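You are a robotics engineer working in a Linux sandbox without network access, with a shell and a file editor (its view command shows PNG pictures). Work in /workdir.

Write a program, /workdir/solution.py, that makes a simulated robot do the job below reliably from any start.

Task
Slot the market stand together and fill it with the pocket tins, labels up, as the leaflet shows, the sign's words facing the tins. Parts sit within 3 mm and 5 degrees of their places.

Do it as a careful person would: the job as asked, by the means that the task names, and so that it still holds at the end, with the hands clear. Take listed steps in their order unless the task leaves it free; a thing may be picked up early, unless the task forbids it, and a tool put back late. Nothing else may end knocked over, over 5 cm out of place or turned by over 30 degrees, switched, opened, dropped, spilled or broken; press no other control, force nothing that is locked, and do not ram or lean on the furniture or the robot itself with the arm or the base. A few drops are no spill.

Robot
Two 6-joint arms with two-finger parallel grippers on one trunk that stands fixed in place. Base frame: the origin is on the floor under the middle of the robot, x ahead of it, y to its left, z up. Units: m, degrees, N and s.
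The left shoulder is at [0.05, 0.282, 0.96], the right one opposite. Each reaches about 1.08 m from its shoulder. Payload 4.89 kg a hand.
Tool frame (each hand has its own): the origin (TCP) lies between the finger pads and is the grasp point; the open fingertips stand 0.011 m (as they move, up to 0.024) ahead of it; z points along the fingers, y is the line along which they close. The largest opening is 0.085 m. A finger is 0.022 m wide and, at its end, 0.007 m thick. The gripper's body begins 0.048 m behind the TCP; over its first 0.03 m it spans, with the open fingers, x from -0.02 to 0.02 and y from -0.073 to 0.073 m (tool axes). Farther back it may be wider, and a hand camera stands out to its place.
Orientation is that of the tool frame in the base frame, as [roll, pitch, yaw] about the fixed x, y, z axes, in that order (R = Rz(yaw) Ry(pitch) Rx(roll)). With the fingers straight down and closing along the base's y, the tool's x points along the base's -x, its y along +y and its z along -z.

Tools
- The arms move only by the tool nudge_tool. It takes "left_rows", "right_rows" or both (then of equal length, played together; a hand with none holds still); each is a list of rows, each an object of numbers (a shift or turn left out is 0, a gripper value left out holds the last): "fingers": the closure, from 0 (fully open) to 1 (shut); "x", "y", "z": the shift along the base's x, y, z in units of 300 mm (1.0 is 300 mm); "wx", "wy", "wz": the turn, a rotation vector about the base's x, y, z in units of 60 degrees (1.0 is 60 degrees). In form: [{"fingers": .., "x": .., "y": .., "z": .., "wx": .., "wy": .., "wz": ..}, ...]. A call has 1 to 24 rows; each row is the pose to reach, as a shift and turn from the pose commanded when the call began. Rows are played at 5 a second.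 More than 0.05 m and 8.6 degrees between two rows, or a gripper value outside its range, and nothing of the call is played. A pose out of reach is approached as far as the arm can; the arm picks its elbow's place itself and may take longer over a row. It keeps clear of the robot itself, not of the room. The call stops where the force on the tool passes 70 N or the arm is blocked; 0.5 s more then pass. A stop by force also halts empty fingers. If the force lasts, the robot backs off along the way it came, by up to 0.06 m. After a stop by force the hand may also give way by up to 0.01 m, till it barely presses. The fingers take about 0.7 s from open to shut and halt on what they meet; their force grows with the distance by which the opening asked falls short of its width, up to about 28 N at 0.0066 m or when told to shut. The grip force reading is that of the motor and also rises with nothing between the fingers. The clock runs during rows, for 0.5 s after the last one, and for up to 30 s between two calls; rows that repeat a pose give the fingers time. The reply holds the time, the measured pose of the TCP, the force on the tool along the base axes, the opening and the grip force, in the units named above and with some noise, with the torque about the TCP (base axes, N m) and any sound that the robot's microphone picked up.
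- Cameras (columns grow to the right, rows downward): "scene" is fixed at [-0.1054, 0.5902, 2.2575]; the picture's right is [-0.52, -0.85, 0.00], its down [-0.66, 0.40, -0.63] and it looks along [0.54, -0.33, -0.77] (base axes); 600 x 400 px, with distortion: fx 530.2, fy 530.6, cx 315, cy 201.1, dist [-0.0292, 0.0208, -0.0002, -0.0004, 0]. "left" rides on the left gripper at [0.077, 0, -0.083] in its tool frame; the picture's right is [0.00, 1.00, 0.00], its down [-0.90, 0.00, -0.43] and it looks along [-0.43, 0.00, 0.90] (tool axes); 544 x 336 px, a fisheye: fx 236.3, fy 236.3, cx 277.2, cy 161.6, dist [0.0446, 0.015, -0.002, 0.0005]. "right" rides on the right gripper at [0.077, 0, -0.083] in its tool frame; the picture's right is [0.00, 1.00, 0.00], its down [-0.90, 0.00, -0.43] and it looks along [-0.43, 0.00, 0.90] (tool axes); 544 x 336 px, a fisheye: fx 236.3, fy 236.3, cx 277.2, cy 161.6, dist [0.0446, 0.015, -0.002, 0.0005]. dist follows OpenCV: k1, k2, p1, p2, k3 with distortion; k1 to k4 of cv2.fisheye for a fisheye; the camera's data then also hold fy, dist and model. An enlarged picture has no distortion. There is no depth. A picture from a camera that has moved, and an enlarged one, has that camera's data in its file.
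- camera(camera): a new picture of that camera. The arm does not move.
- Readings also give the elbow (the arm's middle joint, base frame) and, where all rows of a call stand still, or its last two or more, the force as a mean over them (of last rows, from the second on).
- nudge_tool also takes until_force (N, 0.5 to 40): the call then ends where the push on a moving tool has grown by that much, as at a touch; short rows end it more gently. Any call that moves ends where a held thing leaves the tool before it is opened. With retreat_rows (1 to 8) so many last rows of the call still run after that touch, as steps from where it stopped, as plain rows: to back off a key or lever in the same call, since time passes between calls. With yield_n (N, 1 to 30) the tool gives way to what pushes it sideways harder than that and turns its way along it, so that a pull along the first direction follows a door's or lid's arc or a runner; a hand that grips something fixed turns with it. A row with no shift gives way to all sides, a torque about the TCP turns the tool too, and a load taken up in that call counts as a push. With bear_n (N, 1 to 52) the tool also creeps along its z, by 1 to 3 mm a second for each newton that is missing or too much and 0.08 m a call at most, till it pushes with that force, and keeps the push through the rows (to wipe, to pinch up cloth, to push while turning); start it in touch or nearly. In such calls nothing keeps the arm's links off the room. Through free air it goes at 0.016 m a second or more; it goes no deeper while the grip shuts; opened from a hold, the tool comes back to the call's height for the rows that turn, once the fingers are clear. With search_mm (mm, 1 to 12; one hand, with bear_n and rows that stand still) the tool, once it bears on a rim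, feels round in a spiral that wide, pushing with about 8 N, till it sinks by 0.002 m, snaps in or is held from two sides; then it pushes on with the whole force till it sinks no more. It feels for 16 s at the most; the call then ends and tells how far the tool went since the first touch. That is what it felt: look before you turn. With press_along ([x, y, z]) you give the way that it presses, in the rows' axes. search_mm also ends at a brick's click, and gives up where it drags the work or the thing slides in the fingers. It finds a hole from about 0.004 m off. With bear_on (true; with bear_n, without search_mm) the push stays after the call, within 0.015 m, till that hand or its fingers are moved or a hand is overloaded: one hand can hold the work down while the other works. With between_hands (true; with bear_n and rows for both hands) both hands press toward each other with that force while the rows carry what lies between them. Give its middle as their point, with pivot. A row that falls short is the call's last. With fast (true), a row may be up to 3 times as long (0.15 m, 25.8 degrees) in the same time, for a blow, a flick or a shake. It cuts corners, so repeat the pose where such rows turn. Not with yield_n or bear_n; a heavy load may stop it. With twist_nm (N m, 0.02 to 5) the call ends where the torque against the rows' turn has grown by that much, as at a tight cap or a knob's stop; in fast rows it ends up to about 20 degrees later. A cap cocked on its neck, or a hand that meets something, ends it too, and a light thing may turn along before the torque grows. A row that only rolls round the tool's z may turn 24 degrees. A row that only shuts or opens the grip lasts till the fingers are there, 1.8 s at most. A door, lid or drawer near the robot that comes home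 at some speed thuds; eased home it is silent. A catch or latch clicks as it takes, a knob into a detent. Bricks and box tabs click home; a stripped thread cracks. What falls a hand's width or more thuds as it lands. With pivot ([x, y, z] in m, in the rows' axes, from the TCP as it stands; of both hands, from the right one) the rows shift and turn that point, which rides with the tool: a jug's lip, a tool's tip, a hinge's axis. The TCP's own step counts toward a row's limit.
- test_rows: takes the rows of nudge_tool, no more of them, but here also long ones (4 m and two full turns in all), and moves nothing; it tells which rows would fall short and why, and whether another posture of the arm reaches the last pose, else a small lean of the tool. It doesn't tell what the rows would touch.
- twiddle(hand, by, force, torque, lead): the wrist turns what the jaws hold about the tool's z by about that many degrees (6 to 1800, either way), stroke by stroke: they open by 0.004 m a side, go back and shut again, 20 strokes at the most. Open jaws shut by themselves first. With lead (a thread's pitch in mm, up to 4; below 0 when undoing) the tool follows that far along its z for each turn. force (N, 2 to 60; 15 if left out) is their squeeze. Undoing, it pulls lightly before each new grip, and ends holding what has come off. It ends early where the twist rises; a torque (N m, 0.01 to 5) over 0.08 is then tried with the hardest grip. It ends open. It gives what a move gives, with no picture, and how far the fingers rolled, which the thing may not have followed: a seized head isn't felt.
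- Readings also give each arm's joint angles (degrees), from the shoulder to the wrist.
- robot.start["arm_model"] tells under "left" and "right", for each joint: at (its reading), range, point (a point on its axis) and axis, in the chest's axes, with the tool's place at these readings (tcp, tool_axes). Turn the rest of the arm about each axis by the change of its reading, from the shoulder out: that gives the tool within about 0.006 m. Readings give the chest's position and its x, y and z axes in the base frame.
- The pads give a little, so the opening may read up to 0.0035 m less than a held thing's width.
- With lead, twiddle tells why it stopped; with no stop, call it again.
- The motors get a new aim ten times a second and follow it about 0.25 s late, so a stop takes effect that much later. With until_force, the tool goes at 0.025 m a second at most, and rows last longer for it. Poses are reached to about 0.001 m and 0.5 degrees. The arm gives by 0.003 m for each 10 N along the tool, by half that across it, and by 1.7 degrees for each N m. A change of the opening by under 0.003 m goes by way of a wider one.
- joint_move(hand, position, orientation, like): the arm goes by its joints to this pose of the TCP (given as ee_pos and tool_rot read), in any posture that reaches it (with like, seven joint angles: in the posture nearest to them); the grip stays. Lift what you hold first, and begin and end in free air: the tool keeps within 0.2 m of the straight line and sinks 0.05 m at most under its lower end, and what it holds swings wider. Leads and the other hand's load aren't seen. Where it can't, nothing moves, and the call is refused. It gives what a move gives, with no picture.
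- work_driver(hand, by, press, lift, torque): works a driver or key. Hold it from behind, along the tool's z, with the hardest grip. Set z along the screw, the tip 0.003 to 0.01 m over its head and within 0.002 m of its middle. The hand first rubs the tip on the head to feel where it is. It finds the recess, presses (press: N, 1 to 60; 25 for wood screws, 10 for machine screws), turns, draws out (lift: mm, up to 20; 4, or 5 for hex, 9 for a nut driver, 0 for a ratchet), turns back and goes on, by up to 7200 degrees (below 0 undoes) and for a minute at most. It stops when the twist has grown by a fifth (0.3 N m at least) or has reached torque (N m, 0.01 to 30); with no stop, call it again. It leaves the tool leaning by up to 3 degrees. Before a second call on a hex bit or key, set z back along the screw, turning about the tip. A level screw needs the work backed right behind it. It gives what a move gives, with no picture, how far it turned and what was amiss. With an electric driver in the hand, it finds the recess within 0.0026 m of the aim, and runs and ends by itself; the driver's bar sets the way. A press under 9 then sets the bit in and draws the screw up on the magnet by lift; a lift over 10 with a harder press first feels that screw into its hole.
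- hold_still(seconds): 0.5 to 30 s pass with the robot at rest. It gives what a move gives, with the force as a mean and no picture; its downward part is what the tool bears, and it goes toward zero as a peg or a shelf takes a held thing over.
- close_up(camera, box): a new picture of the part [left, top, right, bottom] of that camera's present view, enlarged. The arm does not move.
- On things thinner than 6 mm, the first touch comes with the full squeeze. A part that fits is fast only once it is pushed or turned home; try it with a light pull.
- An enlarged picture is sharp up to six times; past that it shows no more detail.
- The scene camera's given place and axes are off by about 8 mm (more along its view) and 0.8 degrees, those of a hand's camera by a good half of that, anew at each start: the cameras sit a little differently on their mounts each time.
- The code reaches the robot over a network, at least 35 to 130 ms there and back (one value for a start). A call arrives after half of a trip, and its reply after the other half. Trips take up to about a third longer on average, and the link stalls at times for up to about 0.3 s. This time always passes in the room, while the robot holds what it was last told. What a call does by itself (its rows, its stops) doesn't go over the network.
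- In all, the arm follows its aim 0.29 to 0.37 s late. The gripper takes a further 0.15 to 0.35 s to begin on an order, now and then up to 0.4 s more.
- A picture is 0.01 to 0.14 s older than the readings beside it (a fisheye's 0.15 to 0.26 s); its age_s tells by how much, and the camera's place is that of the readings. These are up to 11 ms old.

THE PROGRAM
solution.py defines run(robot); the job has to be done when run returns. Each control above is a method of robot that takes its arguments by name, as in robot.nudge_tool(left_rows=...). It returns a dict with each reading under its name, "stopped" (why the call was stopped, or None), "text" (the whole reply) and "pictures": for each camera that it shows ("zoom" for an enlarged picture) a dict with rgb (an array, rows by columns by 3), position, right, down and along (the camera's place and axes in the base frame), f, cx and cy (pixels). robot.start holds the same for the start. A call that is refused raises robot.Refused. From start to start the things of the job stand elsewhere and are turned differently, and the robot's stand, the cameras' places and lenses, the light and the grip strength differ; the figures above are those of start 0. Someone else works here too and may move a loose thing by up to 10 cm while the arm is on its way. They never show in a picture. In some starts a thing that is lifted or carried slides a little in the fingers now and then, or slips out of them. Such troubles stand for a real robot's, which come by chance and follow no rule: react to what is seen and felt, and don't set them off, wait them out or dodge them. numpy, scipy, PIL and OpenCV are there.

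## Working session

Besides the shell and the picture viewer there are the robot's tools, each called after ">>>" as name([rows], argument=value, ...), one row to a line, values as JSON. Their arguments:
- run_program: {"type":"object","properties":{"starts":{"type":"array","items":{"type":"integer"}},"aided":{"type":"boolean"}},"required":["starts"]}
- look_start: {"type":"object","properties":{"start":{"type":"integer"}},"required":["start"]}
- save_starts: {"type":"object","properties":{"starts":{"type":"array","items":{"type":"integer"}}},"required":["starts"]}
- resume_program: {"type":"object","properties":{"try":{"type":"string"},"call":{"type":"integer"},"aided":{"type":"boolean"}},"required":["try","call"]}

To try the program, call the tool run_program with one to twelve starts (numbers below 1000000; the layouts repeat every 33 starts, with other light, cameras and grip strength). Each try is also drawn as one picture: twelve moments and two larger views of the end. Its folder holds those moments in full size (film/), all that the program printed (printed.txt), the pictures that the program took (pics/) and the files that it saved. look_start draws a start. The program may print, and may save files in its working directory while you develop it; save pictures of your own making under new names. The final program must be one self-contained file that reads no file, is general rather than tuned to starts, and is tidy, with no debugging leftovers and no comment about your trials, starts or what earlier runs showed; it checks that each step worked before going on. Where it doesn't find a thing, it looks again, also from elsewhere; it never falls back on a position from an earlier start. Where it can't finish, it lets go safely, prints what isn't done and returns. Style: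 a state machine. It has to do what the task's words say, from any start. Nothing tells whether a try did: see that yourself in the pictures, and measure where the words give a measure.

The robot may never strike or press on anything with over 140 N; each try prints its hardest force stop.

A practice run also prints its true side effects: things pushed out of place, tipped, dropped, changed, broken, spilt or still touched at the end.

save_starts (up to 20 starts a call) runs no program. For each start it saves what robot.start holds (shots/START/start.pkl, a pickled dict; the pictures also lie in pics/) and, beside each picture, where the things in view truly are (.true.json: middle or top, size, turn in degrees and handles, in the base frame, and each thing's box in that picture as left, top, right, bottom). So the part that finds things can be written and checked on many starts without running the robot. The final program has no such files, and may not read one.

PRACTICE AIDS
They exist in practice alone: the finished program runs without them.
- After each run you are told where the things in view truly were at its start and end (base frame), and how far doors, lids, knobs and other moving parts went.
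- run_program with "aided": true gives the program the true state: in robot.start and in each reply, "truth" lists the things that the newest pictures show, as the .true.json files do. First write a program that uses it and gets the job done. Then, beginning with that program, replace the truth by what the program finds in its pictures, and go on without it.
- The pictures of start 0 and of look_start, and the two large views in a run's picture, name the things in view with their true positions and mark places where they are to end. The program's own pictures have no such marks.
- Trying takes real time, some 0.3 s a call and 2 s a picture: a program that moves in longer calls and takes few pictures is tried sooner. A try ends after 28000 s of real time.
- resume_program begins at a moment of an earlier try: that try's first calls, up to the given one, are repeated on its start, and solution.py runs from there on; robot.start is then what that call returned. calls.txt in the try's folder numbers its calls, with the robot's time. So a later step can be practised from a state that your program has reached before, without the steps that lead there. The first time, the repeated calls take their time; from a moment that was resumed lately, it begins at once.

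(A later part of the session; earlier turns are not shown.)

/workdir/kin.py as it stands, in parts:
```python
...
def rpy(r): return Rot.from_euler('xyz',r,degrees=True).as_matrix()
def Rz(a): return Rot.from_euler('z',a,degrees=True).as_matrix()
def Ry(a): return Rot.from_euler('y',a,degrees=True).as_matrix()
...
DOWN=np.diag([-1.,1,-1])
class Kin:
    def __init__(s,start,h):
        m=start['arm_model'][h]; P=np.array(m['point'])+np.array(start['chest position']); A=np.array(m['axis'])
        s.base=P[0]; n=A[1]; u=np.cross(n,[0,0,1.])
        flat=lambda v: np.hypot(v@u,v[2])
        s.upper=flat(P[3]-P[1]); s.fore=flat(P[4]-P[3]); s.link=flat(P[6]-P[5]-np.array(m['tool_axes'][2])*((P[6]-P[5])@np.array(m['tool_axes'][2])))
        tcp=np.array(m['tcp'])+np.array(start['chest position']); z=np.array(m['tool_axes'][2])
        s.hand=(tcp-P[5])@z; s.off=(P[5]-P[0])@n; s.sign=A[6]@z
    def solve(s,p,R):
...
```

```bash
cd /workdir; cat kin.py > lib0.py; cat >> lib0.py <<'E'
import pickle
CAM=np.array([0.077,0,-0.083])
def tool(yaw,tilt): return Rz(yaw)@Ry(-tilt)@DOWN
class B:
    def __init__(s,robot):
        s.r=robot; s.last=robot.start; s.K={h:Kin(robot.start,h) for h in('left','right')}; s.shots=[]
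    def pose(s,h): return np.array(s.last[h+'_ee_pos']),rpy(s.last[h+'_tool_rot'])
    def go(s,h,p,R=None,f=None,step=0.04,**k):
        p=np.array(p,float); p0,R0=s.pose(h); R=R0 if R is None else R
        ik=s.K[h].solve(p,R)
        if ik['spare']<0.004 or abs(ik['roll'])>170: print('UNREACHABLE',h,p,ik); return None
        d=p-p0; w=Rot.from_matrix(R@R0.T).as_rotvec(degrees=True)
        n=max(1,int(np.ceil(max(np.linalg.norm(d)/step,np.linalg.norm(w)/8))))
        calls=int(np.ceil(n/22)); m=int(np.ceil(n/calls))
        for c in range(calls):
            rows=[]
            for i in list(range(1,m+1))+[m,m]:
                a=i/m/calls
                r=dict(zip(['x','y','z','wx','wy','wz'],[float(v) for v in list(d*a/.3)+list(w*a/60)]))
                if f is not None: r['fingers']=f
                rows.append(r)
            s.last=s.r.nudge_tool(**{h+'_rows':rows},**k)
        p1,R1=s.pose(h)
        print(h,'err',((p1-p)*1e3).round(1),Rot.from_matrix(R1@R.T).as_rotvec(degrees=True).round(2),s.last['stopped'],'spare %.3f roll %.0f'%(ik['spare'],ik['roll']),s.last['time_s'])
        return s.last
    def view(s,h,tgt,yaw,tilt,dist,w=260,name=''):
        R=tool(yaw,tilt); al=R@np.array([-.43,0,.903]); p=np.array(tgt)-al*dist-R@CAM
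        if s.go(h,p,R) is None: return
        s.zoom(h,w,name)
    def zoom(s,h,w=260,name='',c=(277,150)):
        r=s.r.close_up(camera=h,box=[c[0]-w/2,c[1]-w/4,c[0]+w/2,c[1]+w/4]); z=dict(r['pictures']['zoom']); z['name']=name; z['hand']=h
        z['p'],z['R']=s.pose(h); z['keys']=list(r.keys()); s.shots.append(z)
    def save(s): pickle.dump(s.shots,open('shots.pkl','wb'))
E
cat lib0.py > solution.py; cat >> solution.py <<'E'
def run(robot):
    b=B(robot)
    P=np.array([0.838,0.002,0.762])
    b.go('left',[0.55,0.5,1.1])
    b.view('right',P,0,5,0.33,220,'plinth')
    b.view('right',P,45,-5,0.30,240,'plinth')
    b.view('right',P,95,-15,0.27,280,'plinth')
    b.view('right',P,140,-25,0.27,280,'plinth')
    b.view('right',P+[0.09,-0.095,0],150,-25,0.17,120,'groove')
    b.view('right',P+[-0.09,-0.095,0],150,-25,0.17,120,'groove')
    b.go('right',[0.7,-0.1,1.05],tool(60,0))
    b.view('right',P,-40,10,0.33,240,'plinth')
    S=np.array([0.837,-0.368,0.82])
    b.view('right',S,-90,30,0.24,240,'side')
    b.view('right',S+[0.085,0,0.06],-85,40,0.17,100,'fork')
    b.view('right',S+[-0.06,0,-0.02],-90,30,0.19,120,'tab')
    b.go('right',[0.8,-0.3,1.05],tool(-60,0))
    b.view('right',S,-50,10,0.30,200,'side')
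    b.view('right',S,0,15,0.30,180,'side')
    b.view('right',S,60,0,0.30,200,'side')
    b.view('right',S,140,-25,0.29,220,'side')
    b.view('right',[0.729,-0.168,0.768],90,0,0.17,100,'tin')
    G=np.array([0.821,0.165,0.78])
    b.view('right',G,90,25,0.24,250,'sign')
    b.view('right',G+[-0.09,0,0],90,30,0.17,120,'sign')
    b.go('right',[0.55,-0.4,1.1],DOWN)
    H=np.array([0.827,0.313,0.768])
    b.view('left',H,0,0,0.30,240,'shelf')
    b.view('left',H,-70,-10,0.28,260,'shelf')
    b.view('left',G,-90,10,0.26,240,'sign')
    b.view('left',H,-140,-25,0.27,280,'shelf')
    b.view('left',H+[-0.08,0,0],-140,-25,0.17,150,'slot')
    b.view('left',P,-140,-25,0.27,280,'plinth')
    b.view('left',P,-80,-10,0.29,260,'plinth')
    b.view('left',P,-20,5,0.33,240,'plinth')
    b.view('left',P,30,15,0.33,240,'plinth')
    b.save()
E
```

```text
(no output)
```

>>> run_program(starts=[0], aided=true)

```text
start 0: the program ran to its end; ended at 77 s after 52 calls; force stops 0; side effects: none; picture: runs/006_start0/film.png
truly, at the start (base frame, m): stand plinth middle [0.838, 0.002, 0.751], turned -90.0 degrees; stepped side middle [0.837, -0.368, 0.825], turned -90.0 degrees; stepped side middle [0.837, -0.42, 0.825], turned -90.0 degrees; tin shelf middle [0.831, 0.391, 0.762], turned -2.0 degrees; calendula pocket tin middle [0.659, -0.327, 0.749], turned 8.0 degrees; calendula pocket tin middle [0.65, -0.254, 0.749], turned -79.0 degrees; calendula pocket tin middle [0.913, -0.19, 0.758], turned -16.0 degrees; tin shelf middle [0.827, 0.313, 0.762], turned -2.0 degrees; comfrey pocket tin middle [0.729, -0.168, 0.758], turned 1.0 degrees; comfrey pocket tin middle [0.808, -0.184, 0.758], turned 25.0 degrees; comfrey pocket tin middle [0.913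, -0.25, 0.758], turned 84.0 degrees; tin shelf middle [0.824, 0.235, 0.762], turned -2.0 degrees; lavender pocket tin middle [0.661, 0.027, 0.749], turned -20.0 degrees; lavender pocket tin middle [0.759, -0.297, 0.758], turned 113.0 degrees; lavender pocket tin middle [0.913, -0.31, 0.758], turned -176.0 degrees; green sign middle [0.821, 0.165, 0.78], turned -2.0 degrees
truly, at the end (base frame, m): stand plinth middle [0.838, 0.002, 0.751], turned -90.0 degrees; stepped side middle [0.837, -0.368, 0.825], turned -90.0 degrees; stepped side middle [0.837, -0.42, 0.825], turned -90.0 degrees; tin shelf middle [0.831, 0.391, 0.762], turned -2.0 degrees; calendula pocket tin middle [0.659, -0.327, 0.749], turned 8.0 degrees; calendula pocket tin middle [0.65, -0.254, 0.749], turned -79.0 degrees; calendula pocket tin middle [0.913, -0.19, 0.758], turned -16.0 degrees; tin shelf middle [0.827, 0.313, 0.762], turned -2.0 degrees; comfrey pocket tin middle [0.729, -0.168, 0.758], turned 1.0 degrees; comfrey pocket tin middle [0.808, -0.184, 0.758], turned 25.0 degrees; comfrey pocket tin middle [0.913, -0.25, 0.758], turned 84.0 degrees; tin shelf middle [0.824, 0.235, 0.762], turned -2.0 degrees; lavender pocket tin middle [0.661, 0.027, 0.749], turned -20.0 degrees; lavender pocket tin middle [0.759, -0.297, 0.758], turned 113.0 degrees; lavender pocket tin middle [0.913, -0.31, 0.758], turned -176.0 degrees; green sign middle [0.821, 0.165, 0.78], turned -2.0 degrees
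e 0.091 roll 22 5.4
right err [-0.2  1.1  0.8] [ 0.14 -0.14 -0.1 ] None spare 0.018 roll -26 7.8
UNREACHABLE right [0.83766419 0.00583833 0.92745036] {'spare': np.float64(-0.013966000770380682), 'base': np.float64(23.863033119466895), 'elbow': np.float64(0.0), 'roll': np.float64(-70.52089668928116), 'wrist': np.float64(75.8229561018641)}
right err [ 2.1 -0.6 -2.1] [-0.4  -0.06  0.17] None spare 0.063 roll -114 11.7
right err [-0.5 -2.3  0.9] [ 0.36  0.26 -0.02] None spare 0.073 roll -134 13.8
right err [ 0.3  3.1 -0.7] [-0.2  -0.35  0.1 ] None spare 0.230 roll -129 16.0
right err [0.9 0.3 1.8] [ 0.29  0.3  -0.2 ] None spare 0.129 roll -44 19.6
right err [-0.1 -1.1 -0.5] [-0.35  0.04  0.15] None spare 0.048 roll 68 23.3
right err [-1.7 -2.9 -0.8] [-0.    0.09  0.15] None spare 0.085 roll 101 26.3
right err [-1.7  1.3 -2.4] [ 0.21 -0.06 -0.14] None spare 0.029 roll 93 28.1
right err [0.9 0.3 3.8] [-0.2  -0.09  0.05] None spare 0.165 roll 98 30.1
right err [ 0.9  0.1 -0.1] [ 0.07  0.27 -0.1 ] None spare 0.098 roll 59 32.5
right err [ 1.   1.  -0.5] [ 0.13 -0.15  0.03] None spare 0.162 roll 51 33.9
right err [ 0.1  0.  -0.1] [-0.19 -0.2  -0.05] None spare 0.258 roll -7 36.5
right err [0.7 0.  0.1] [-0.04  0.14  0.1 ] None spare 0.115 roll -70 39.3
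right err [-0.9  0.1 -0.7] [-0.13 -0.15 -0.1 ] None spare 0.193 roll -142 42.7
right err [-0.8  1.1  1.3] [0.2 0.1 0.1] None spare 0.202 roll -80 45.3
right err [ 3.7 -1.9 -1.5] [-0.3  -0.18  0.12] None spare 0.054 roll -69 47.9
right err [-2.5  3.  -0. ] [ 0.2   0.17 -0.3 ] None spare 0.124 roll -64 49.7
right err [-0.8 -0.5  1.4] [-0.  -0.   0.3] None spare 0.284 roll -14 54.1
left err [-1.2 -1.  -3.9] [-0. -0.  0.] None spare 0.162 roll -2 57.0
left err [-0.4  1.3  2.2] [ 0.22 -0.02 -0.12] None spare 0.103 roll -70 59.9
left err [ 0.  -0.4  1.3] [-0.2   0.2  -0.04] None spare 0.123 roll -89 61.9
left err [ 1.4  0.8 -1.8] [ 0.13 -0.15  0.2 ] None spare 0.213 roll -138 64.8
left err [-0.9  0.2  3.3] [-0.47 -0.    0.03] None spare 0.309 roll -137 66.8
left err [ 1.2 -0.8 -2.4] [ 0.27  0.1  -0.17] None spare 0.065 roll -114 69.8
UNREACHABLE left [0.83523641 0.0176731  0.94643558] {'spare': np.float64(-0.006839488108560721), 'base': np.float64(-20.996329272975125), 'elbow': np.float64(0.0), 'roll': np.float64(-58.61509801115968), 'wrist': np.float64(81.43963819597991)}
left err [-1.1  1.3 -0.6] [-0.09  0.03 -0.01] None spare 0.106 roll -1 74.1
left err [-1.4 -0.7  1.7] [ 0.23 -0.21 -0.17] None spare 0.092 roll 59 76.7
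```

```bash
cd /workdir; D=$(ls -d runs/* | tail -1); ls $D; cat $D/printed.txt
```

```text
calls.txt
film
film.png
pics
printed.txt
shots.pkl
solution.py
left err [ 1.2 -1.1  1.1] [0. 0. 0.] None spare 0.280 roll -25 2.5
right err [-2.  -0.3  1. ] [-0.1   0.1  -0.11] None spare 0.091 roll 22 5.4
right err [-0.2  1.1  0.8] [ 0.14 -0.14 -0.1 ] None spare 0.018 roll -26 7.8
UNREACHABLE right [0.83766419 0.00583833 0.92745036] {'spare': np.float64(-0.013966000770380682), 'base': np.float64(23.863033119466895), 'elbow': np.float64(0.0), 'roll': np.float64(-70.52089668928116), 'wrist': np.float64(75.8229561018641)}
right err [ 2.1 -0.6 -2.1] [-0.4  -0.06  0.17] None spare 0.063 roll -114 11.7
right err [-0.5 -2.3  0.9] [ 0.36  0.26 -0.02] None spare 0.073 roll -134 13.8
right err [ 0.3  3.1 -0.7] [-0.2  -0.35  0.1 ] None spare 0.230 roll -129 16.0
right err [0.9 0.3 1.8] [ 0.29  0.3  -0.2 ] None spare 0.129 roll -44 19.6
right err [-0.1 -1.1 -0.5] [-0.35  0.04  0.15] None spare 0.048 roll 68 23.3
right err [-1.7 -2.9 -0.8] [-0.    0.09  0.15] None spare 0.085 roll 101 26.3
right err [-1.7  1.3 -2.4] [ 0.21 -0.06 -0.14] None spare 0.029 roll 93 28.1
right err [0.9 0.3 3.8] [-0.2  -0.09  0.05] None spare 0.165 roll 98 30.1
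right err [ 0.9  0.1 -0.1] [ 0.07  0.27 -0.1 ] None spare 0.098 roll 59 32.5
right err [ 1.   1.  -0.5] [ 0.13 -0.15  0.03] None spare 0.162 roll 51 33.9
right err [ 0.1  0.  -0.1] [-0.19 -0.2  -0.05] None spare 0.258 roll -7 36.5
right err [0.7 0.  0.1] [-0.04  0.14  0.1 ] None spare 0.115 roll -70 39.3
right err [-0.9  0.1 -0.7] [-0.13 -0.15 -0.1 ] None spare 0.193 roll -142 42.7
right err [-0.8  1.1  1.3] [0.2 0.1 0.1] None spare 0.202 roll -80 45.3
right err [ 3.7 -1.9 -1.5] [-0.3  -0.18  0.12] None spare 0.054 roll -69 47.9
right err [-2.5  3.  -0. ] [ 0.2   0.17 -0.3 ] None spare 0.124 roll -64 49.7
right err [-0.8 -0.5  1.4] [-0.  -0.   0.3] None spare 0.284 roll -14 54.1
left err [-1.2 -1.  -3.9] [-0. -0.  0.] None spare 0.162 roll -2 57.0
left err [-0.4  1.3  2.2] [ 0.22 -0.02 -0.12] None spare 0.103 roll -70 59.9
left err [ 0.  -0.4  1.3] [-0.2   0.2  -0.04] None spare 0.123 roll -89 61.9
left err [ 1.4  0.8 -1.8] [ 0.13 -0.15  0.2 ] None spare 0.213 roll -138 64.8
left err [-0.9  0.2  3.3] [-0.47 -0.    0.03] None spare 0.309 roll -137 66.8
left err [ 1.2 -0.8 -2.4] [ 0.27  0.1  -0.17] None spare 0.065 roll -114 69.8
UNREACHABLE left [0.83523641 0.0176731  0.94643558] {'spare': np.float64(-0.006839488108560721), 'base': np.float64(-20.996329272975125), 'elbow': np.float64(0.0), 'roll': np.float64(-58.61509801115968), 'wrist': np.float64(81.43963819597991)}
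left err [-1.1  1.3 -0.6] [-0.09  0.03 -0.01] None spare 0.106 roll -1 74.1
left err [-1.4 -0.7  1.7] [ 0.23 -0.21 -0.17] None spare 0.092 roll 59 76.7
```

```bash
cd /workdir; python3 - <<'E'
import pickle,numpy as np
from PIL import Image, ImageDraw
S=pickle.load(open('runs/006_start0/shots.pkl','rb'))
print(S[0]['keys'])
W=Image.new('RGB',(272*6,272*4))
for i,s in enumerate(S):
    im=Image.fromarray(s['rgb']).rotate(180).resize((272,272),Image.LANCZOS); ImageDraw.Draw(im).text((3,3),f"{i} {s['name']} {s['hand']} f{s['f']}",fill=(255,255,0)); W.paste(im,(272*(i%6),272*(i//6)))
W.save('pics/m.png'); print(len(S))
E
```

```text
['stopped', 'text', '2.26 times; it has an f, cx and cy of its own', 'truth', 'pictures']
24
```

View /workdir/pics/m.png

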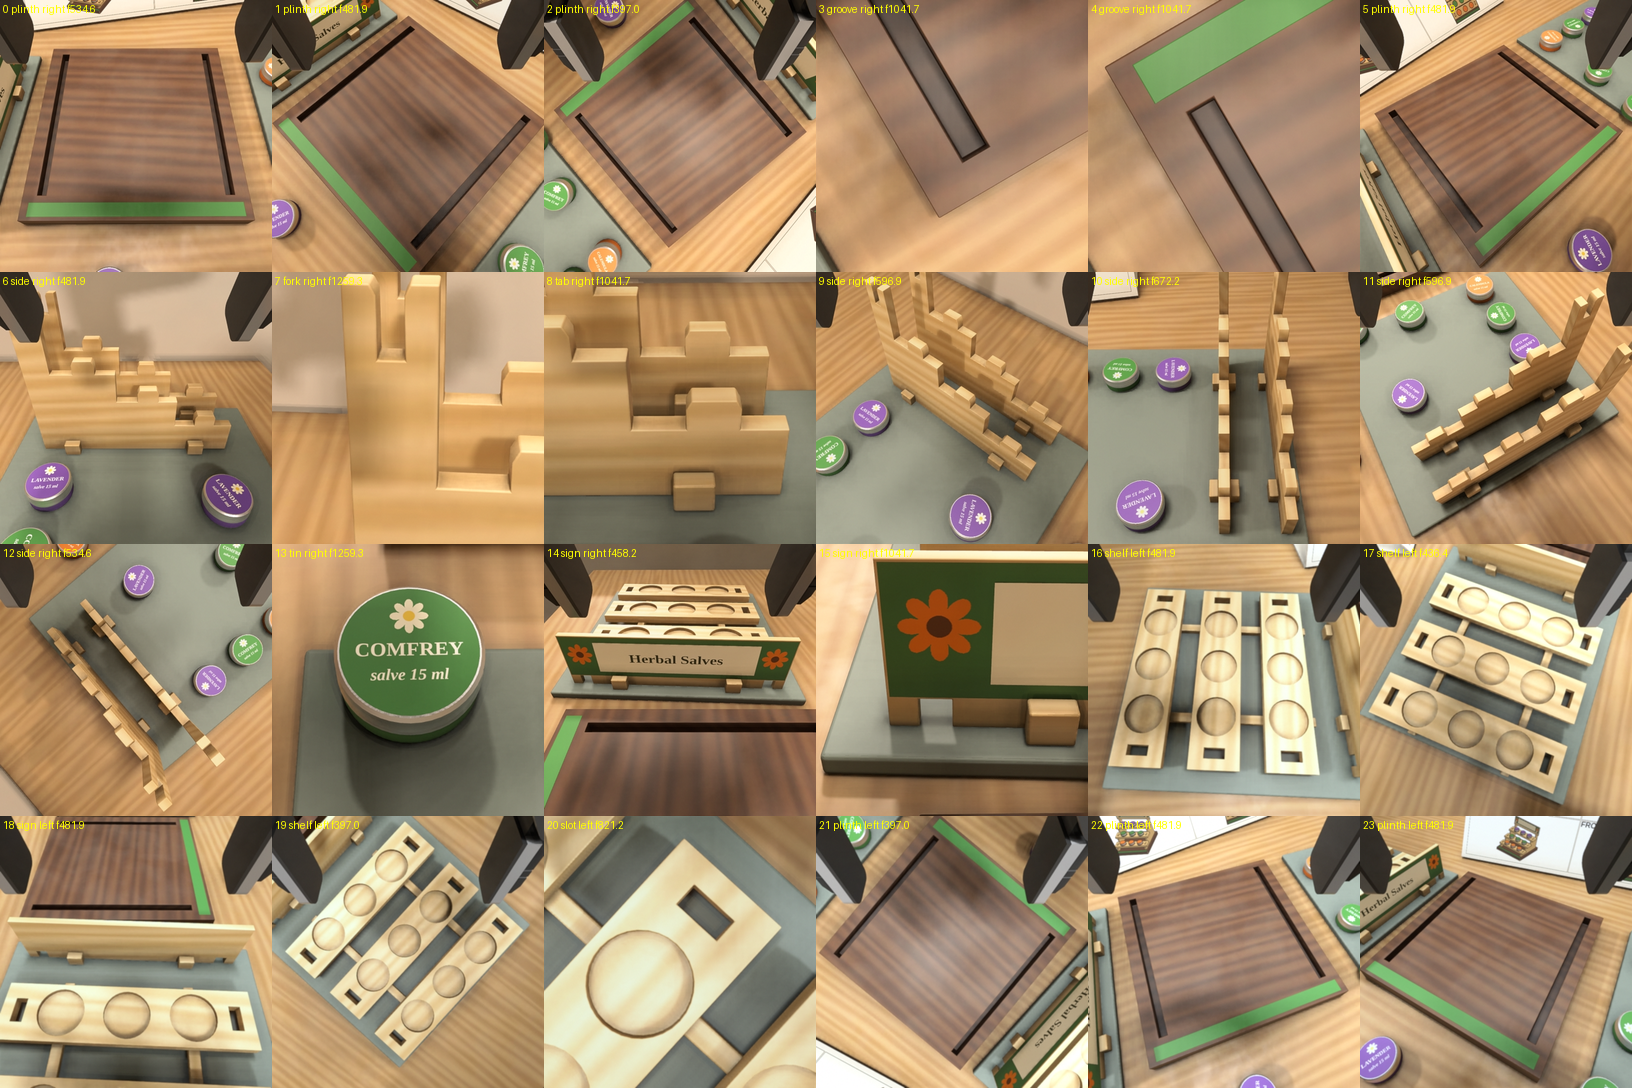

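```bash
cd /workdir; cat > vis0.py <<'E'
import pickle,numpy as np,cv2
from kin import *
from scipy.optimize import least_squares
from scipy.ndimage import map_coordinates
np.set_printoptions(precision=4,suppress=True,linewidth=200)
def campose(s,cal=None):
    R=np.column_stack([s['right'],s['down'],s['along']]); U,_,V=np.linalg.svd(R); R=U@V; p=np.array(s['position'])
    if cal is not None: p=p+R@cal[:3]; R=R@Rot.from_rotvec(cal[3:6]).as_matrix()
    return p,R
def proj(s,X,cal=None):
    p,R=campose(s,cal); q=(X-p)@R
    k=1+(cal[6] if cal is not None and len(cal)>6 else 0)
    return np.stack([s['cx']+k*s['f']*q[...,0]/q[...,2],s['cy']+k*s['f']*q[...,1]/q[...,2]],-1)
def ortho(s,O,U,V,ur,vr,res,cal=None,grid=0.01):
    u=np.arange(ur[0],ur[1],res); v=np.arange(vr[1],vr[0],-res)
    X=np.array(O)+u[None,:,None]*np.array(U)+v[:,None,None]*np.array(V)
    m=proj(s,X,cal).astype(np.float32)
    im=cv2.remap(s['rgb'],m[...,0],m[...,1],cv2.INTER_CUBIC)
    if grid:
        for g in np.arange(np.ceil(ur[0]/grid),ur[1]/grid):
            x=int(round((g*grid-ur[0])/res)); 
            if x<im.shape[1]: im[::4,x]=(0,0,255); cv2.putText(im,'%d'%round(g*grid*1000),(x+1,10),0,0.33,(255,0,0),1)
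        for g in np.arange(np.ceil(vr[0]/grid),vr[1]/grid):
            y=int(round((vr[1]-g*grid)/res))
            if y<im.shape[0]: im[y,::4]=(0,0,255); cv2.putText(im,'%d'%round(g*grid*1000),(1,y-1),0,0.33,(255,0,0),1)
    return im
def save(im,n='pics/m.png'): cv2.imwrite(n,im[...,::-1])
S=pickle.load(open('runs/006_start0/shots.pkl','rb'))
E
python3 - <<'E'
from vis0 import *
im=[ortho(S[i],[0.838,0.002,0.762],[1,0,0],[0,1,0],(-.13,.13),(-.13,.13),0.00035) for i in (2,21)]
save(np.hstack(im))
E
```

```text
(no output)
```

View /workdir/pics/m.png

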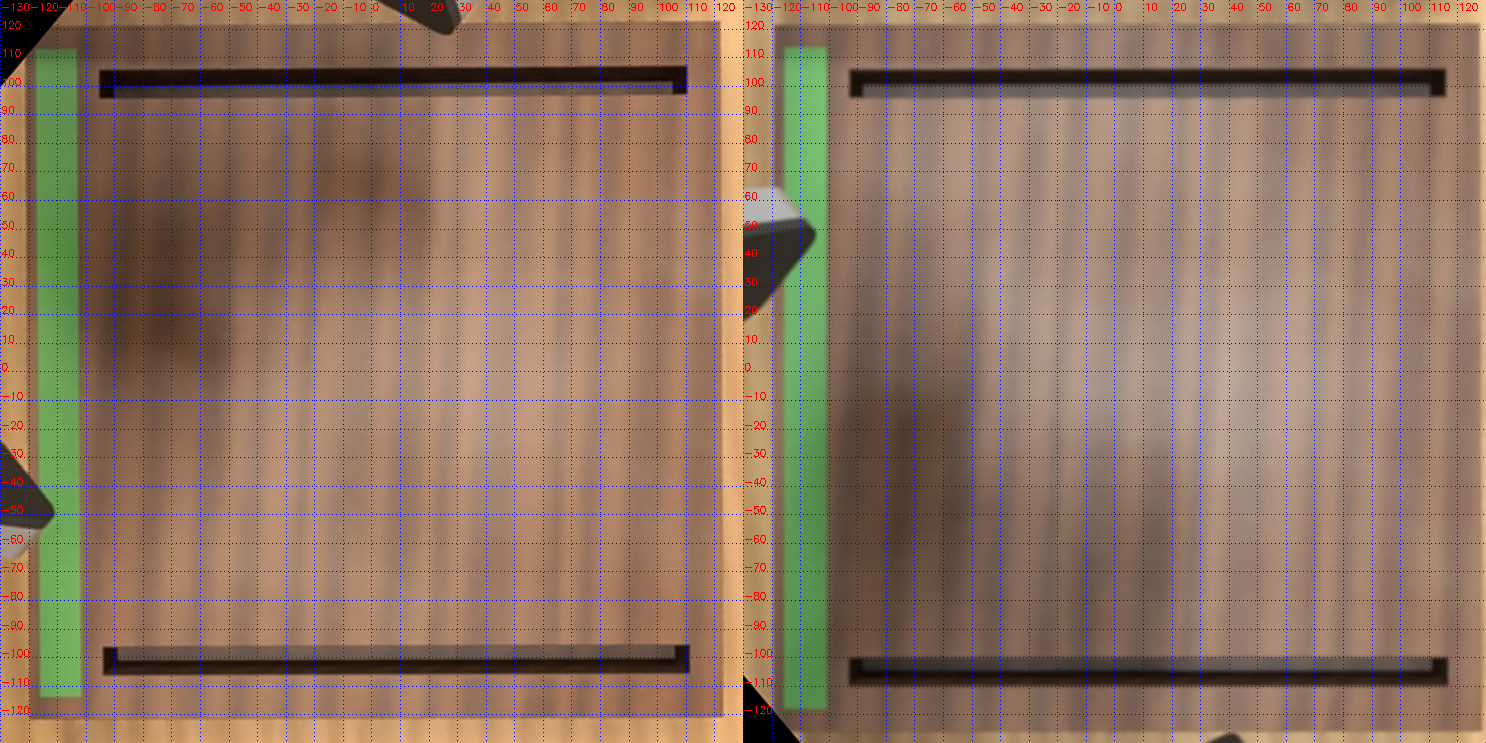

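```bash
cd /workdir; cat >> vis0.py <<'E'
def seg(a,b,step=0.004,trim=0.0015):
    a,b=np.array(a,float),np.array(b,float); L=np.linalg.norm(b-a); t=(b-a)/L
    n=max(2,int(L/step)); return a+np.linspace(trim,L-trim,n)[:,None]*t, np.tile(t,(n,1))
def prep(s):
    if 'img' not in s: s['img']=cv2.GaussianBlur(s['rgb'].astype(np.float32),(0,0),0.7)
def find(s,X,T,cal,L,pol=None):
    prep(s); u=proj(s,X,cal); t=proj(s,X+T*1e-4,cal)-u; t/=np.linalg.norm(t,axis=1)[:,None]; n=np.stack([-t[:,1],t[:,0]],1)
    k=np.arange(-L-1,L+1.01,0.5); prof=0
    for a in (-1.5,0,1.5):
        m=(u[:,None]+k[None,:,None]*n[:,None]+a*t[:,None]).astype(np.float32)
        prof=prof+cv2.remap(s['img'],m[...,0],m[...,1],cv2.INTER_LINEAR)/3
    d=prof[:,2:]-prof[:,:-2]; g=np.linalg.norm(d,axis=2) if pol is None else np.einsum('nkc,nc->nk',d,pol); k=k[1:-1]
    i=np.argmax(g[:,1:-1],1)+1; r=np.arange(len(i)); a,b,c=g[r,i-1],g[r,i],g[r,i+1]
    off=k[i]+0.5*np.clip(0.5*(a-c)/(a-2*b+c-1e-9),-1,1)
    ok=(b>8)&(b>=a)&(b>=c)&(u>L+3).all(1)&(u<541-L).all(1)
    return u+off[:,None]*n,n,ok
E
cat > fitp.py <<'E'
from vis0 import *
import sys
def rect(x0,x1,y0,y1,z=0): return [((x0,y0,z),(x1,y0,z)),((x1,y0,z),(x1,y1,z)),((x1,y1,z),(x0,y1,z)),((x0,y1,z),(x0,y0,z))]
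def model(g):
    gx0,gx1,gi,go,s0,s1,sy,hx,hy=g
    E=rect(gx0,gx1,gi,go)+rect(gx0,gx1,-go,-gi)+rect(s0,s1,-sy,sy,0.0002)+rect(-hx,hx,-hy,hy)
    X=[];T=[];K=[]
    for k,(a,b) in enumerate(E):
        a=np.array(a);b=np.array(b); n=40 if np.linalg.norm(b-a)>0.05 else 5
        f=np.linspace(.03,.97,n) if n>5 else np.linspace(.3,.7,n)
        X.append(a+f[:,None]*(b-a));T.append(np.tile((b-a)/np.linalg.norm(b-a),(n,1)));K+= [k//4]*n
    return np.vstack(X),np.vstack(T),np.array(K)
g0=np.array([-.092,.108,.094,.104,-.114,-.100,.111,.118,.118])
X0,T0,K=model(g0)
ids={'right':[0,1,2,5,3,4],'left':[21,22,23]}
USEF=int(sys.argv[1])
def unpack(x): return x[:9],{'right':(x[9:13],np.r_[x[13:19],x[19]*USEF]),'left':(x[20:24],np.r_[x[24:30],x[30]*USEF])}
x=np.r_[g0,.838,.002,.762,0,np.zeros(7),.838,.002,.762,0,np.zeros(7)]
x[15]=.005;x[26]=.008
def world(g,P): X,T,_=model(g); R=Rz(np.degrees(P[3])); return X@R.T+P[:3],T@R.T
# polarity: image normal points to the right of travel seen from above => sign tested
pol=np.zeros((len(K),3)); pol[K<2]=np.ones(3)/1.73; pol[K==2]=np.array([1,-1.4,0])/1.5; pol[K==3]=np.ones(3)/1.73
for it,L in enumerate([14,10,7,5,3,2,2]):
    g,H=unpack(x); obs=[]
    for h in ids:
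        X,T=world(g,H[h][0])
        for i in ids[h][:4 if it<3 else 9]:
            u,n,ok=find(S[i],X,T,H[h][1],L,pol); obs.append((h,i,u,n,ok&((K<3)|(it>3))))
    def res(x,split=False):
        g,H=unpack(x); r=[]
        for h,i,u,n,ok in obs:
            X,T=world(g,H[h][0]); r.append(((proj(S[i],X,H[h][1])-u)*n).sum(1)[ok])
        if split: return r
        return np.r_[np.concatenate(r),(x[:9]-g0)*(1e4 if it<2 else 10),x[13:20]*10,x[24:31]*10]
    x=least_squares(res,x,loss='cauchy',f_scale=max(.3,L/5),x_scale=1e-3).x
    print(it,[ (len(r),round(float(np.median(np.abs(r))),2)) for r in res(x,True)])
g,H=unpack(x); print(g*1e3); 
for h in H: print(h,H[h][0]*1e3,H[h][1]*1e3)
pickle.dump(H,open('cal0.pkl','wb'))
E
python3 fitp.py 1; python3 fitp.py 0
```

```text
0 [(270, 0.34), (261, 0.36), (263, 0.36), (270, 0.34), (263, 0.65), (267, 0.45), (268, 0.2)]
1 [(270, 0.27), (264, 0.23), (265, 0.29), (270, 0.28), (265, 0.36), (266, 0.26), (270, 0.22)]
2 [(247, 0.18), (266, 0.21), (266, 0.23), (270, 0.28), (266, 0.28), (270, 0.19), (270, 0.26)]
3 [(270, 0.17), (267, 0.16), (260, 0.14), (270, 0.25), (26, 0.33), (23, 0.11), (266, 0.13), (270, 0.16), (270, 0.24)]
4 [(390, 0.16), (414, 0.12), (418, 0.13), (382, 0.26), (37, 0.26), (67, 0.19), (410, 0.16), (380, 0.14), (362, 0.15)]
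5 [(390, 0.16), (414, 0.11), (417, 0.11), (376, 0.25), (46, 0.3), (69, 0.21), (410, 0.15), (390, 0.14), (362, 0.14)]
6 [(390, 0.15), (414, 0.11), (417, 0.11), (376, 0.25), (46, 0.3), (69, 0.2), (410, 0.15), (391, 0.13), (361, 0.14)]
[ -92.7168  106.7035   93.0653  102.9081 -114.1046 -100.0608  110.0459  118.0443  118.058 ]
right [839.9567   0.7623 761.9872  -0.0863] [-1.1776 -2.7126  7.0405 -3.2447  5.4783  5.4628  4.2022]
left [837.904    2.1981 761.8131   2.8355] [-3.5233  2.4854 12.6746  2.1727 -2.5921 -1.8853  1.2668]
0 [(270, 0.33), (261, 0.37), (263, 0.35), (270, 0.32), (263, 0.44), (267, 0.37), (268, 0.24)]
1 [(270, 0.25), (264, 0.25), (265, 0.28), (270, 0.26), (265, 0.29), (266, 0.28), (270, 0.25)]
2 [(249, 0.18), (266, 0.22), (267, 0.24), (270, 0.26), (266, 0.26), (270, 0.2), (270, 0.27)]
3 [(270, 0.16), (267, 0.16), (261, 0.15), (270, 0.27), (26, 0.3), (23, 0.13), (266, 0.14), (270, 0.15), (270, 0.24)]
4 [(390, 0.17), (413, 0.13), (417, 0.15), (384, 0.26), (37, 0.38), (63, 0.22), (410, 0.15), (380, 0.14), (362, 0.14)]
5 [(390, 0.16), (414, 0.13), (417, 0.12), (376, 0.25), (46, 0.55), (69, 0.2), (410, 0.15), (390, 0.13), (362, 0.15)]
6 [(390, 0.15), (414, 0.13), (417, 0.12), (376, 0.25), (46, 0.41), (69, 0.21), (410, 0.14), (390, 0.13), (362, 0.15)]
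[ -92.6754  106.6388   93.0327  102.8636 -114.034  -100.0126  110.0114  117.949   118.0194]
right [839.942    0.7807 762.0721  -0.6538] [-1.1132 -2.5481  8.279  -2.7331  5.3371  6.0771  0.    ]
left [837.9076   2.2034 761.7907   2.7856] [-3.5206  2.6439 13.1734  2.7242 -2.5998 -1.8082  0.    ]
```

```bash
cd /workdir; python3 - <<'E'
from vis0 import *
H=pickle.load(open('cal0.pkl','rb')); c=H['right'][1]
O=[0.839,-0.3692+0.0045,0.749]
a=ortho(S[6],O,[1,0,0],[0,0,1],(-.105,.105),(-.005,.16),0.00022,c)
b=ortho(S[7],O,[1,0,0],[0,0,1],(.06,.105),(.085,.16),0.0001,c,0.005)
d=ortho(S[8],O,[1,0,0],[0,0,1],(-.103,-.04),(-.005,.0475),0.00007,c,0.005)
h=min(a.shape[0],b.shape[0],d.shape[0]); save(np.hstack([a[:h],b[:h]])); save(d,'pics/m2.png')
E
```

```text
(no output)
```

View /workdir/pics/m.png

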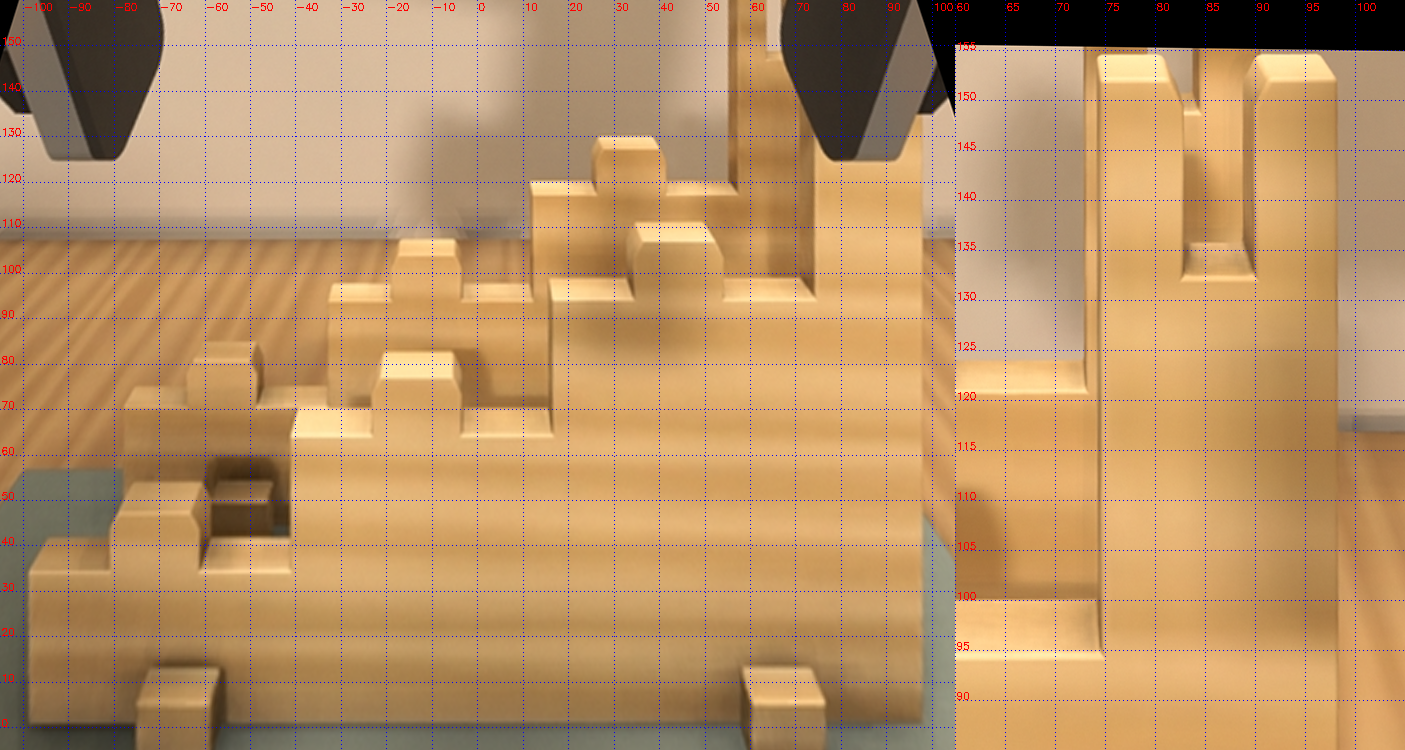

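View /workdir/pics/m2.png

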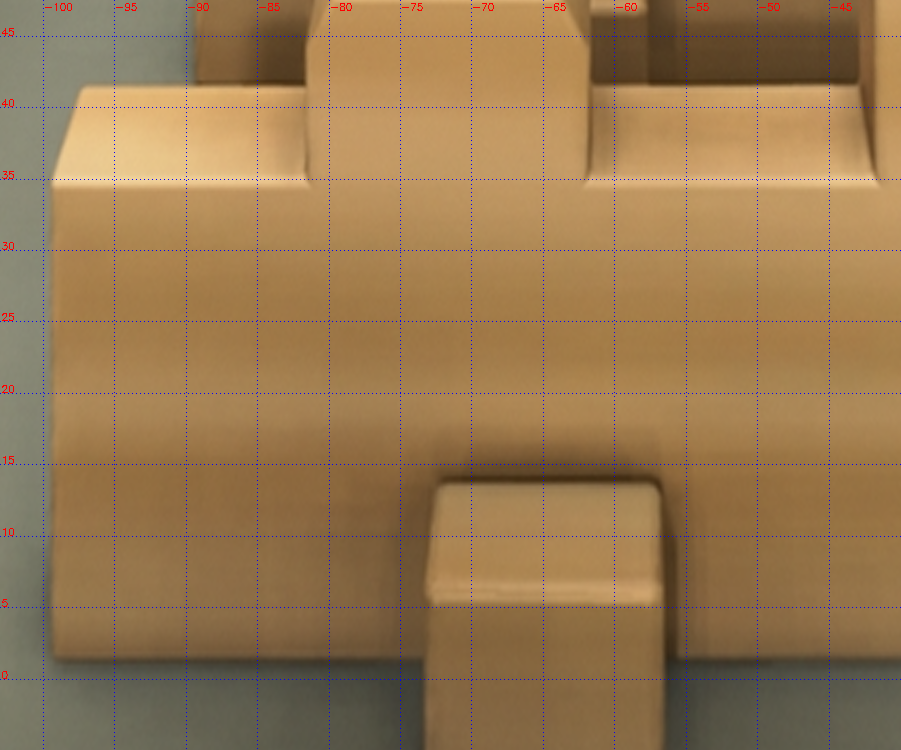

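```bash
cd /workdir; python3 - <<'E'
from vis0 import *
H=pickle.load(open('cal0.pkl','rb')); c=H['right'][1]; cl=H['left'][1]
R=Rz(-2.3)
a=ortho(S[19],[0.8272,0.3132,0.7675],R[:,0],R[:,1],(-.125,.125),(-.035,.035),0.00017,cl)
b=ortho(S[14],np.array([0.823,0.1635,0.749])-0.003*R[:,1],R[:,0],[0,0,1],(-.125,.125),(-.005,.07),0.00017,c)
d=ortho(S[20],[0.8272,0.3132,0.7675],R[:,0],R[:,1],(-.12,-.02),(-.03,.03),0.00012,cl,0.005)
e=ortho(S[15],np.array([0.823,0.1635,0.749])-0.003*R[:,1],R[:,0],[0,0,1],(-.12,-.0435),(-.002,.058),0.00012,c,0.005)
h=min(d.shape[0],e.shape[0]); f=np.hstack([d[:h],e[:h]]); w=min(a.shape[1],f.shape[1])
save(np.vstack([a[:,:w],b[:,:w],f[:,:w]]))
E
```

```text
(no output)
```

View /workdir/pics/m.png

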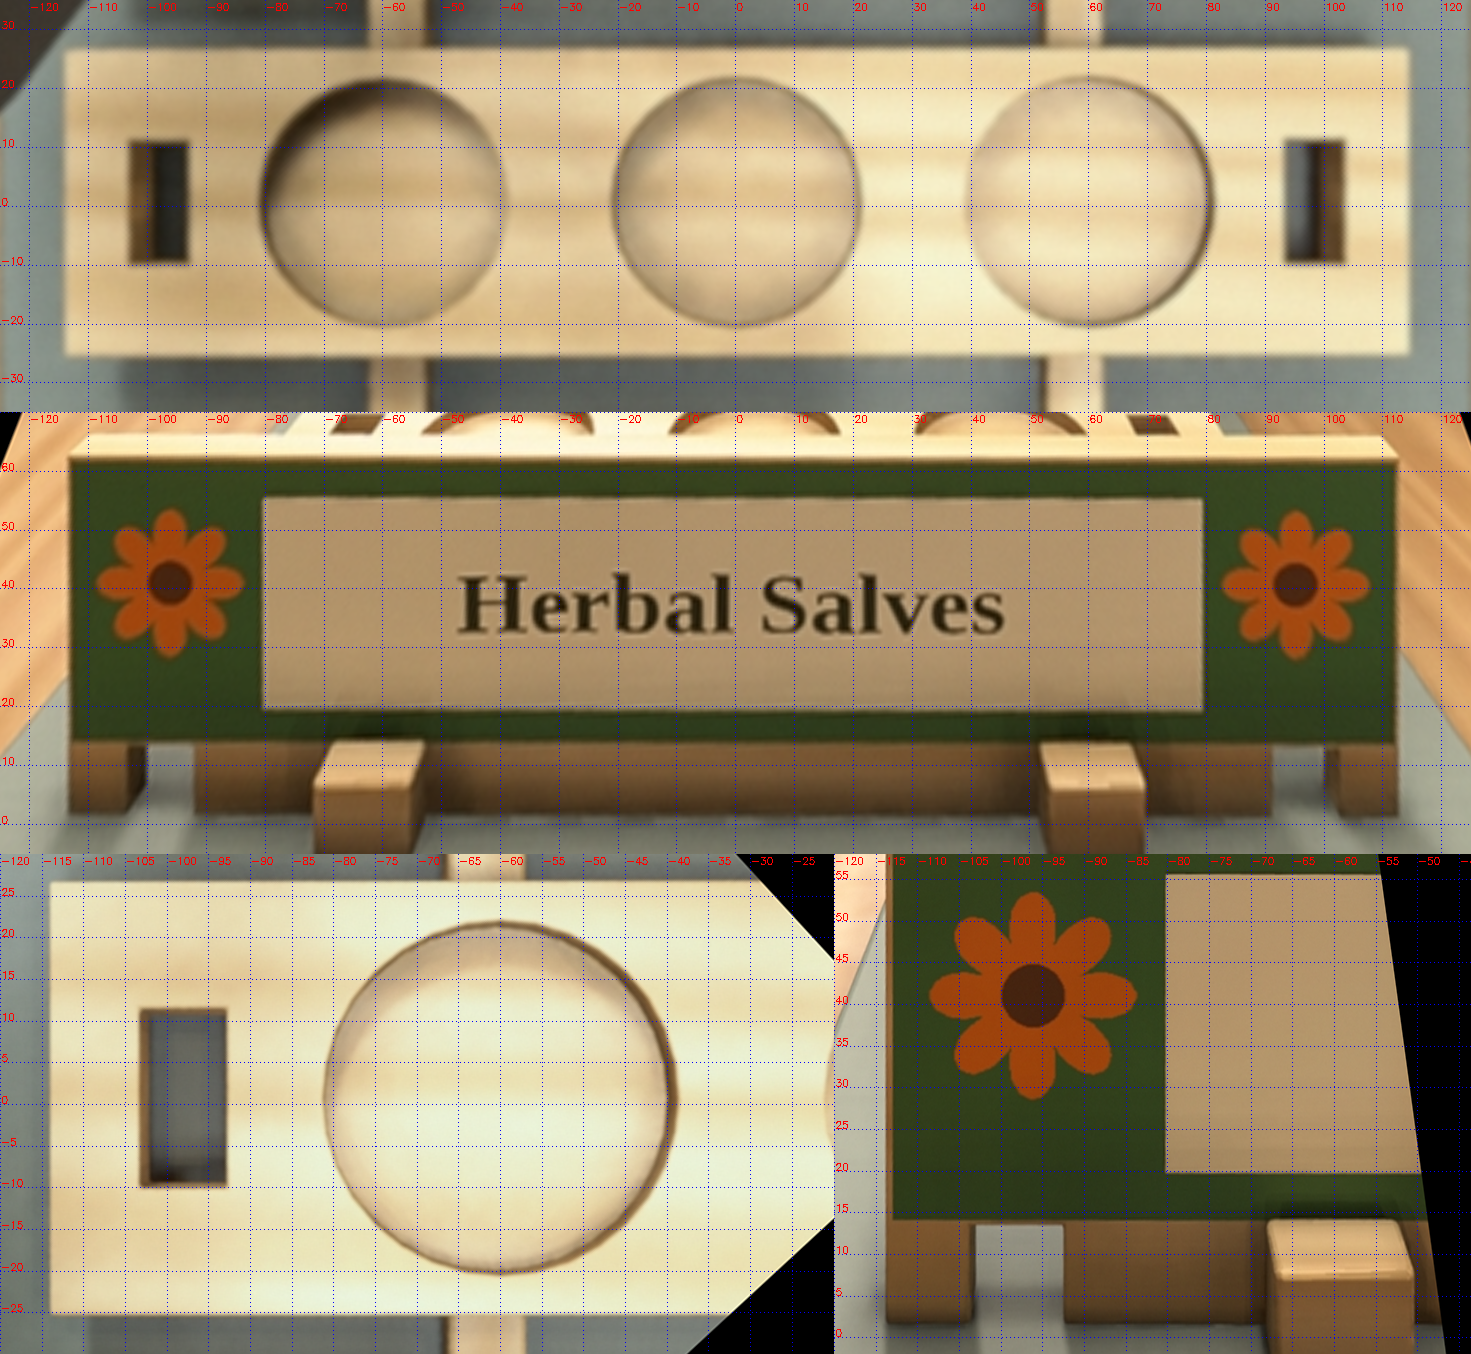

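```bash
cd /workdir; cat lib0.py > solution.py; cat >> solution.py <<'E'
def run(robot):
    b=B(robot); h='right'
    b.go(h,[0.8,-0.2,0.95],tool(0,20))
    p0,R0=b.pose(h); cum=np.zeros(3)
    def st(tag,d,n=2,w=(0,0,0)):
        nonlocal cum
        r=dict(zip(['x','y','z','wx','wy','wz'],[float(v) for v in list(np.array(d)/300)+list(np.array(w)/60)])); cum=cum+d
        b.last=robot.nudge_tool(right_rows=[r]*n); p,R=b.pose(h)
        print(tag,d,w,'meas-cmd',((p-p0)*1e3-cum).round(1),Rot.from_matrix(R@R0.T).as_rotvec(degrees=True).round(2),b.last['right_force'],b.last['time_s'])
    for i in range(3): st('still',[0,0,0])
    for ax in range(3):
        for s in (.5,.5,.5,.5,-.5,-.5,-.5,-.5,-.5,3,-3,20,-20):
            d=[0,0,0]; d[ax]=s; st('step',d)
    for w in (.2,.2,.2,-.2,-.2,-.2,-.2): st('rot',[0,0,0],w=(0,0,w))
    for w in (.2,.2,.2,-.2,-.2,-.2,-.2): st('rot',[0,0,0],w=(w,0,0))
    for f in (0.3,0.5,0.7,0.9,1.0,0.88,0.86,0.8,0.45):
        r=robot.nudge_tool(right_rows=[{'fingers':f}]); print(f,r['right_grip_width'],r['right_grip_force'],r['time_s'])
        if f in (0.7,1.0,0.45): robot.camera(camera='right'); 
    for box in ([0,0,544,336],[60,100,494,220],[177,0,377,100],[177,236,377,336]):
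        r=robot.close_up(camera='right',box=box); z=r['pictures']['zoom']; print(box,z['f'],z['cx'],z['cy'],z['along'],z['rgb'].shape)
    print(robot.hold_still(seconds=0.5)['text'])
E
```

```text
(no output)
```

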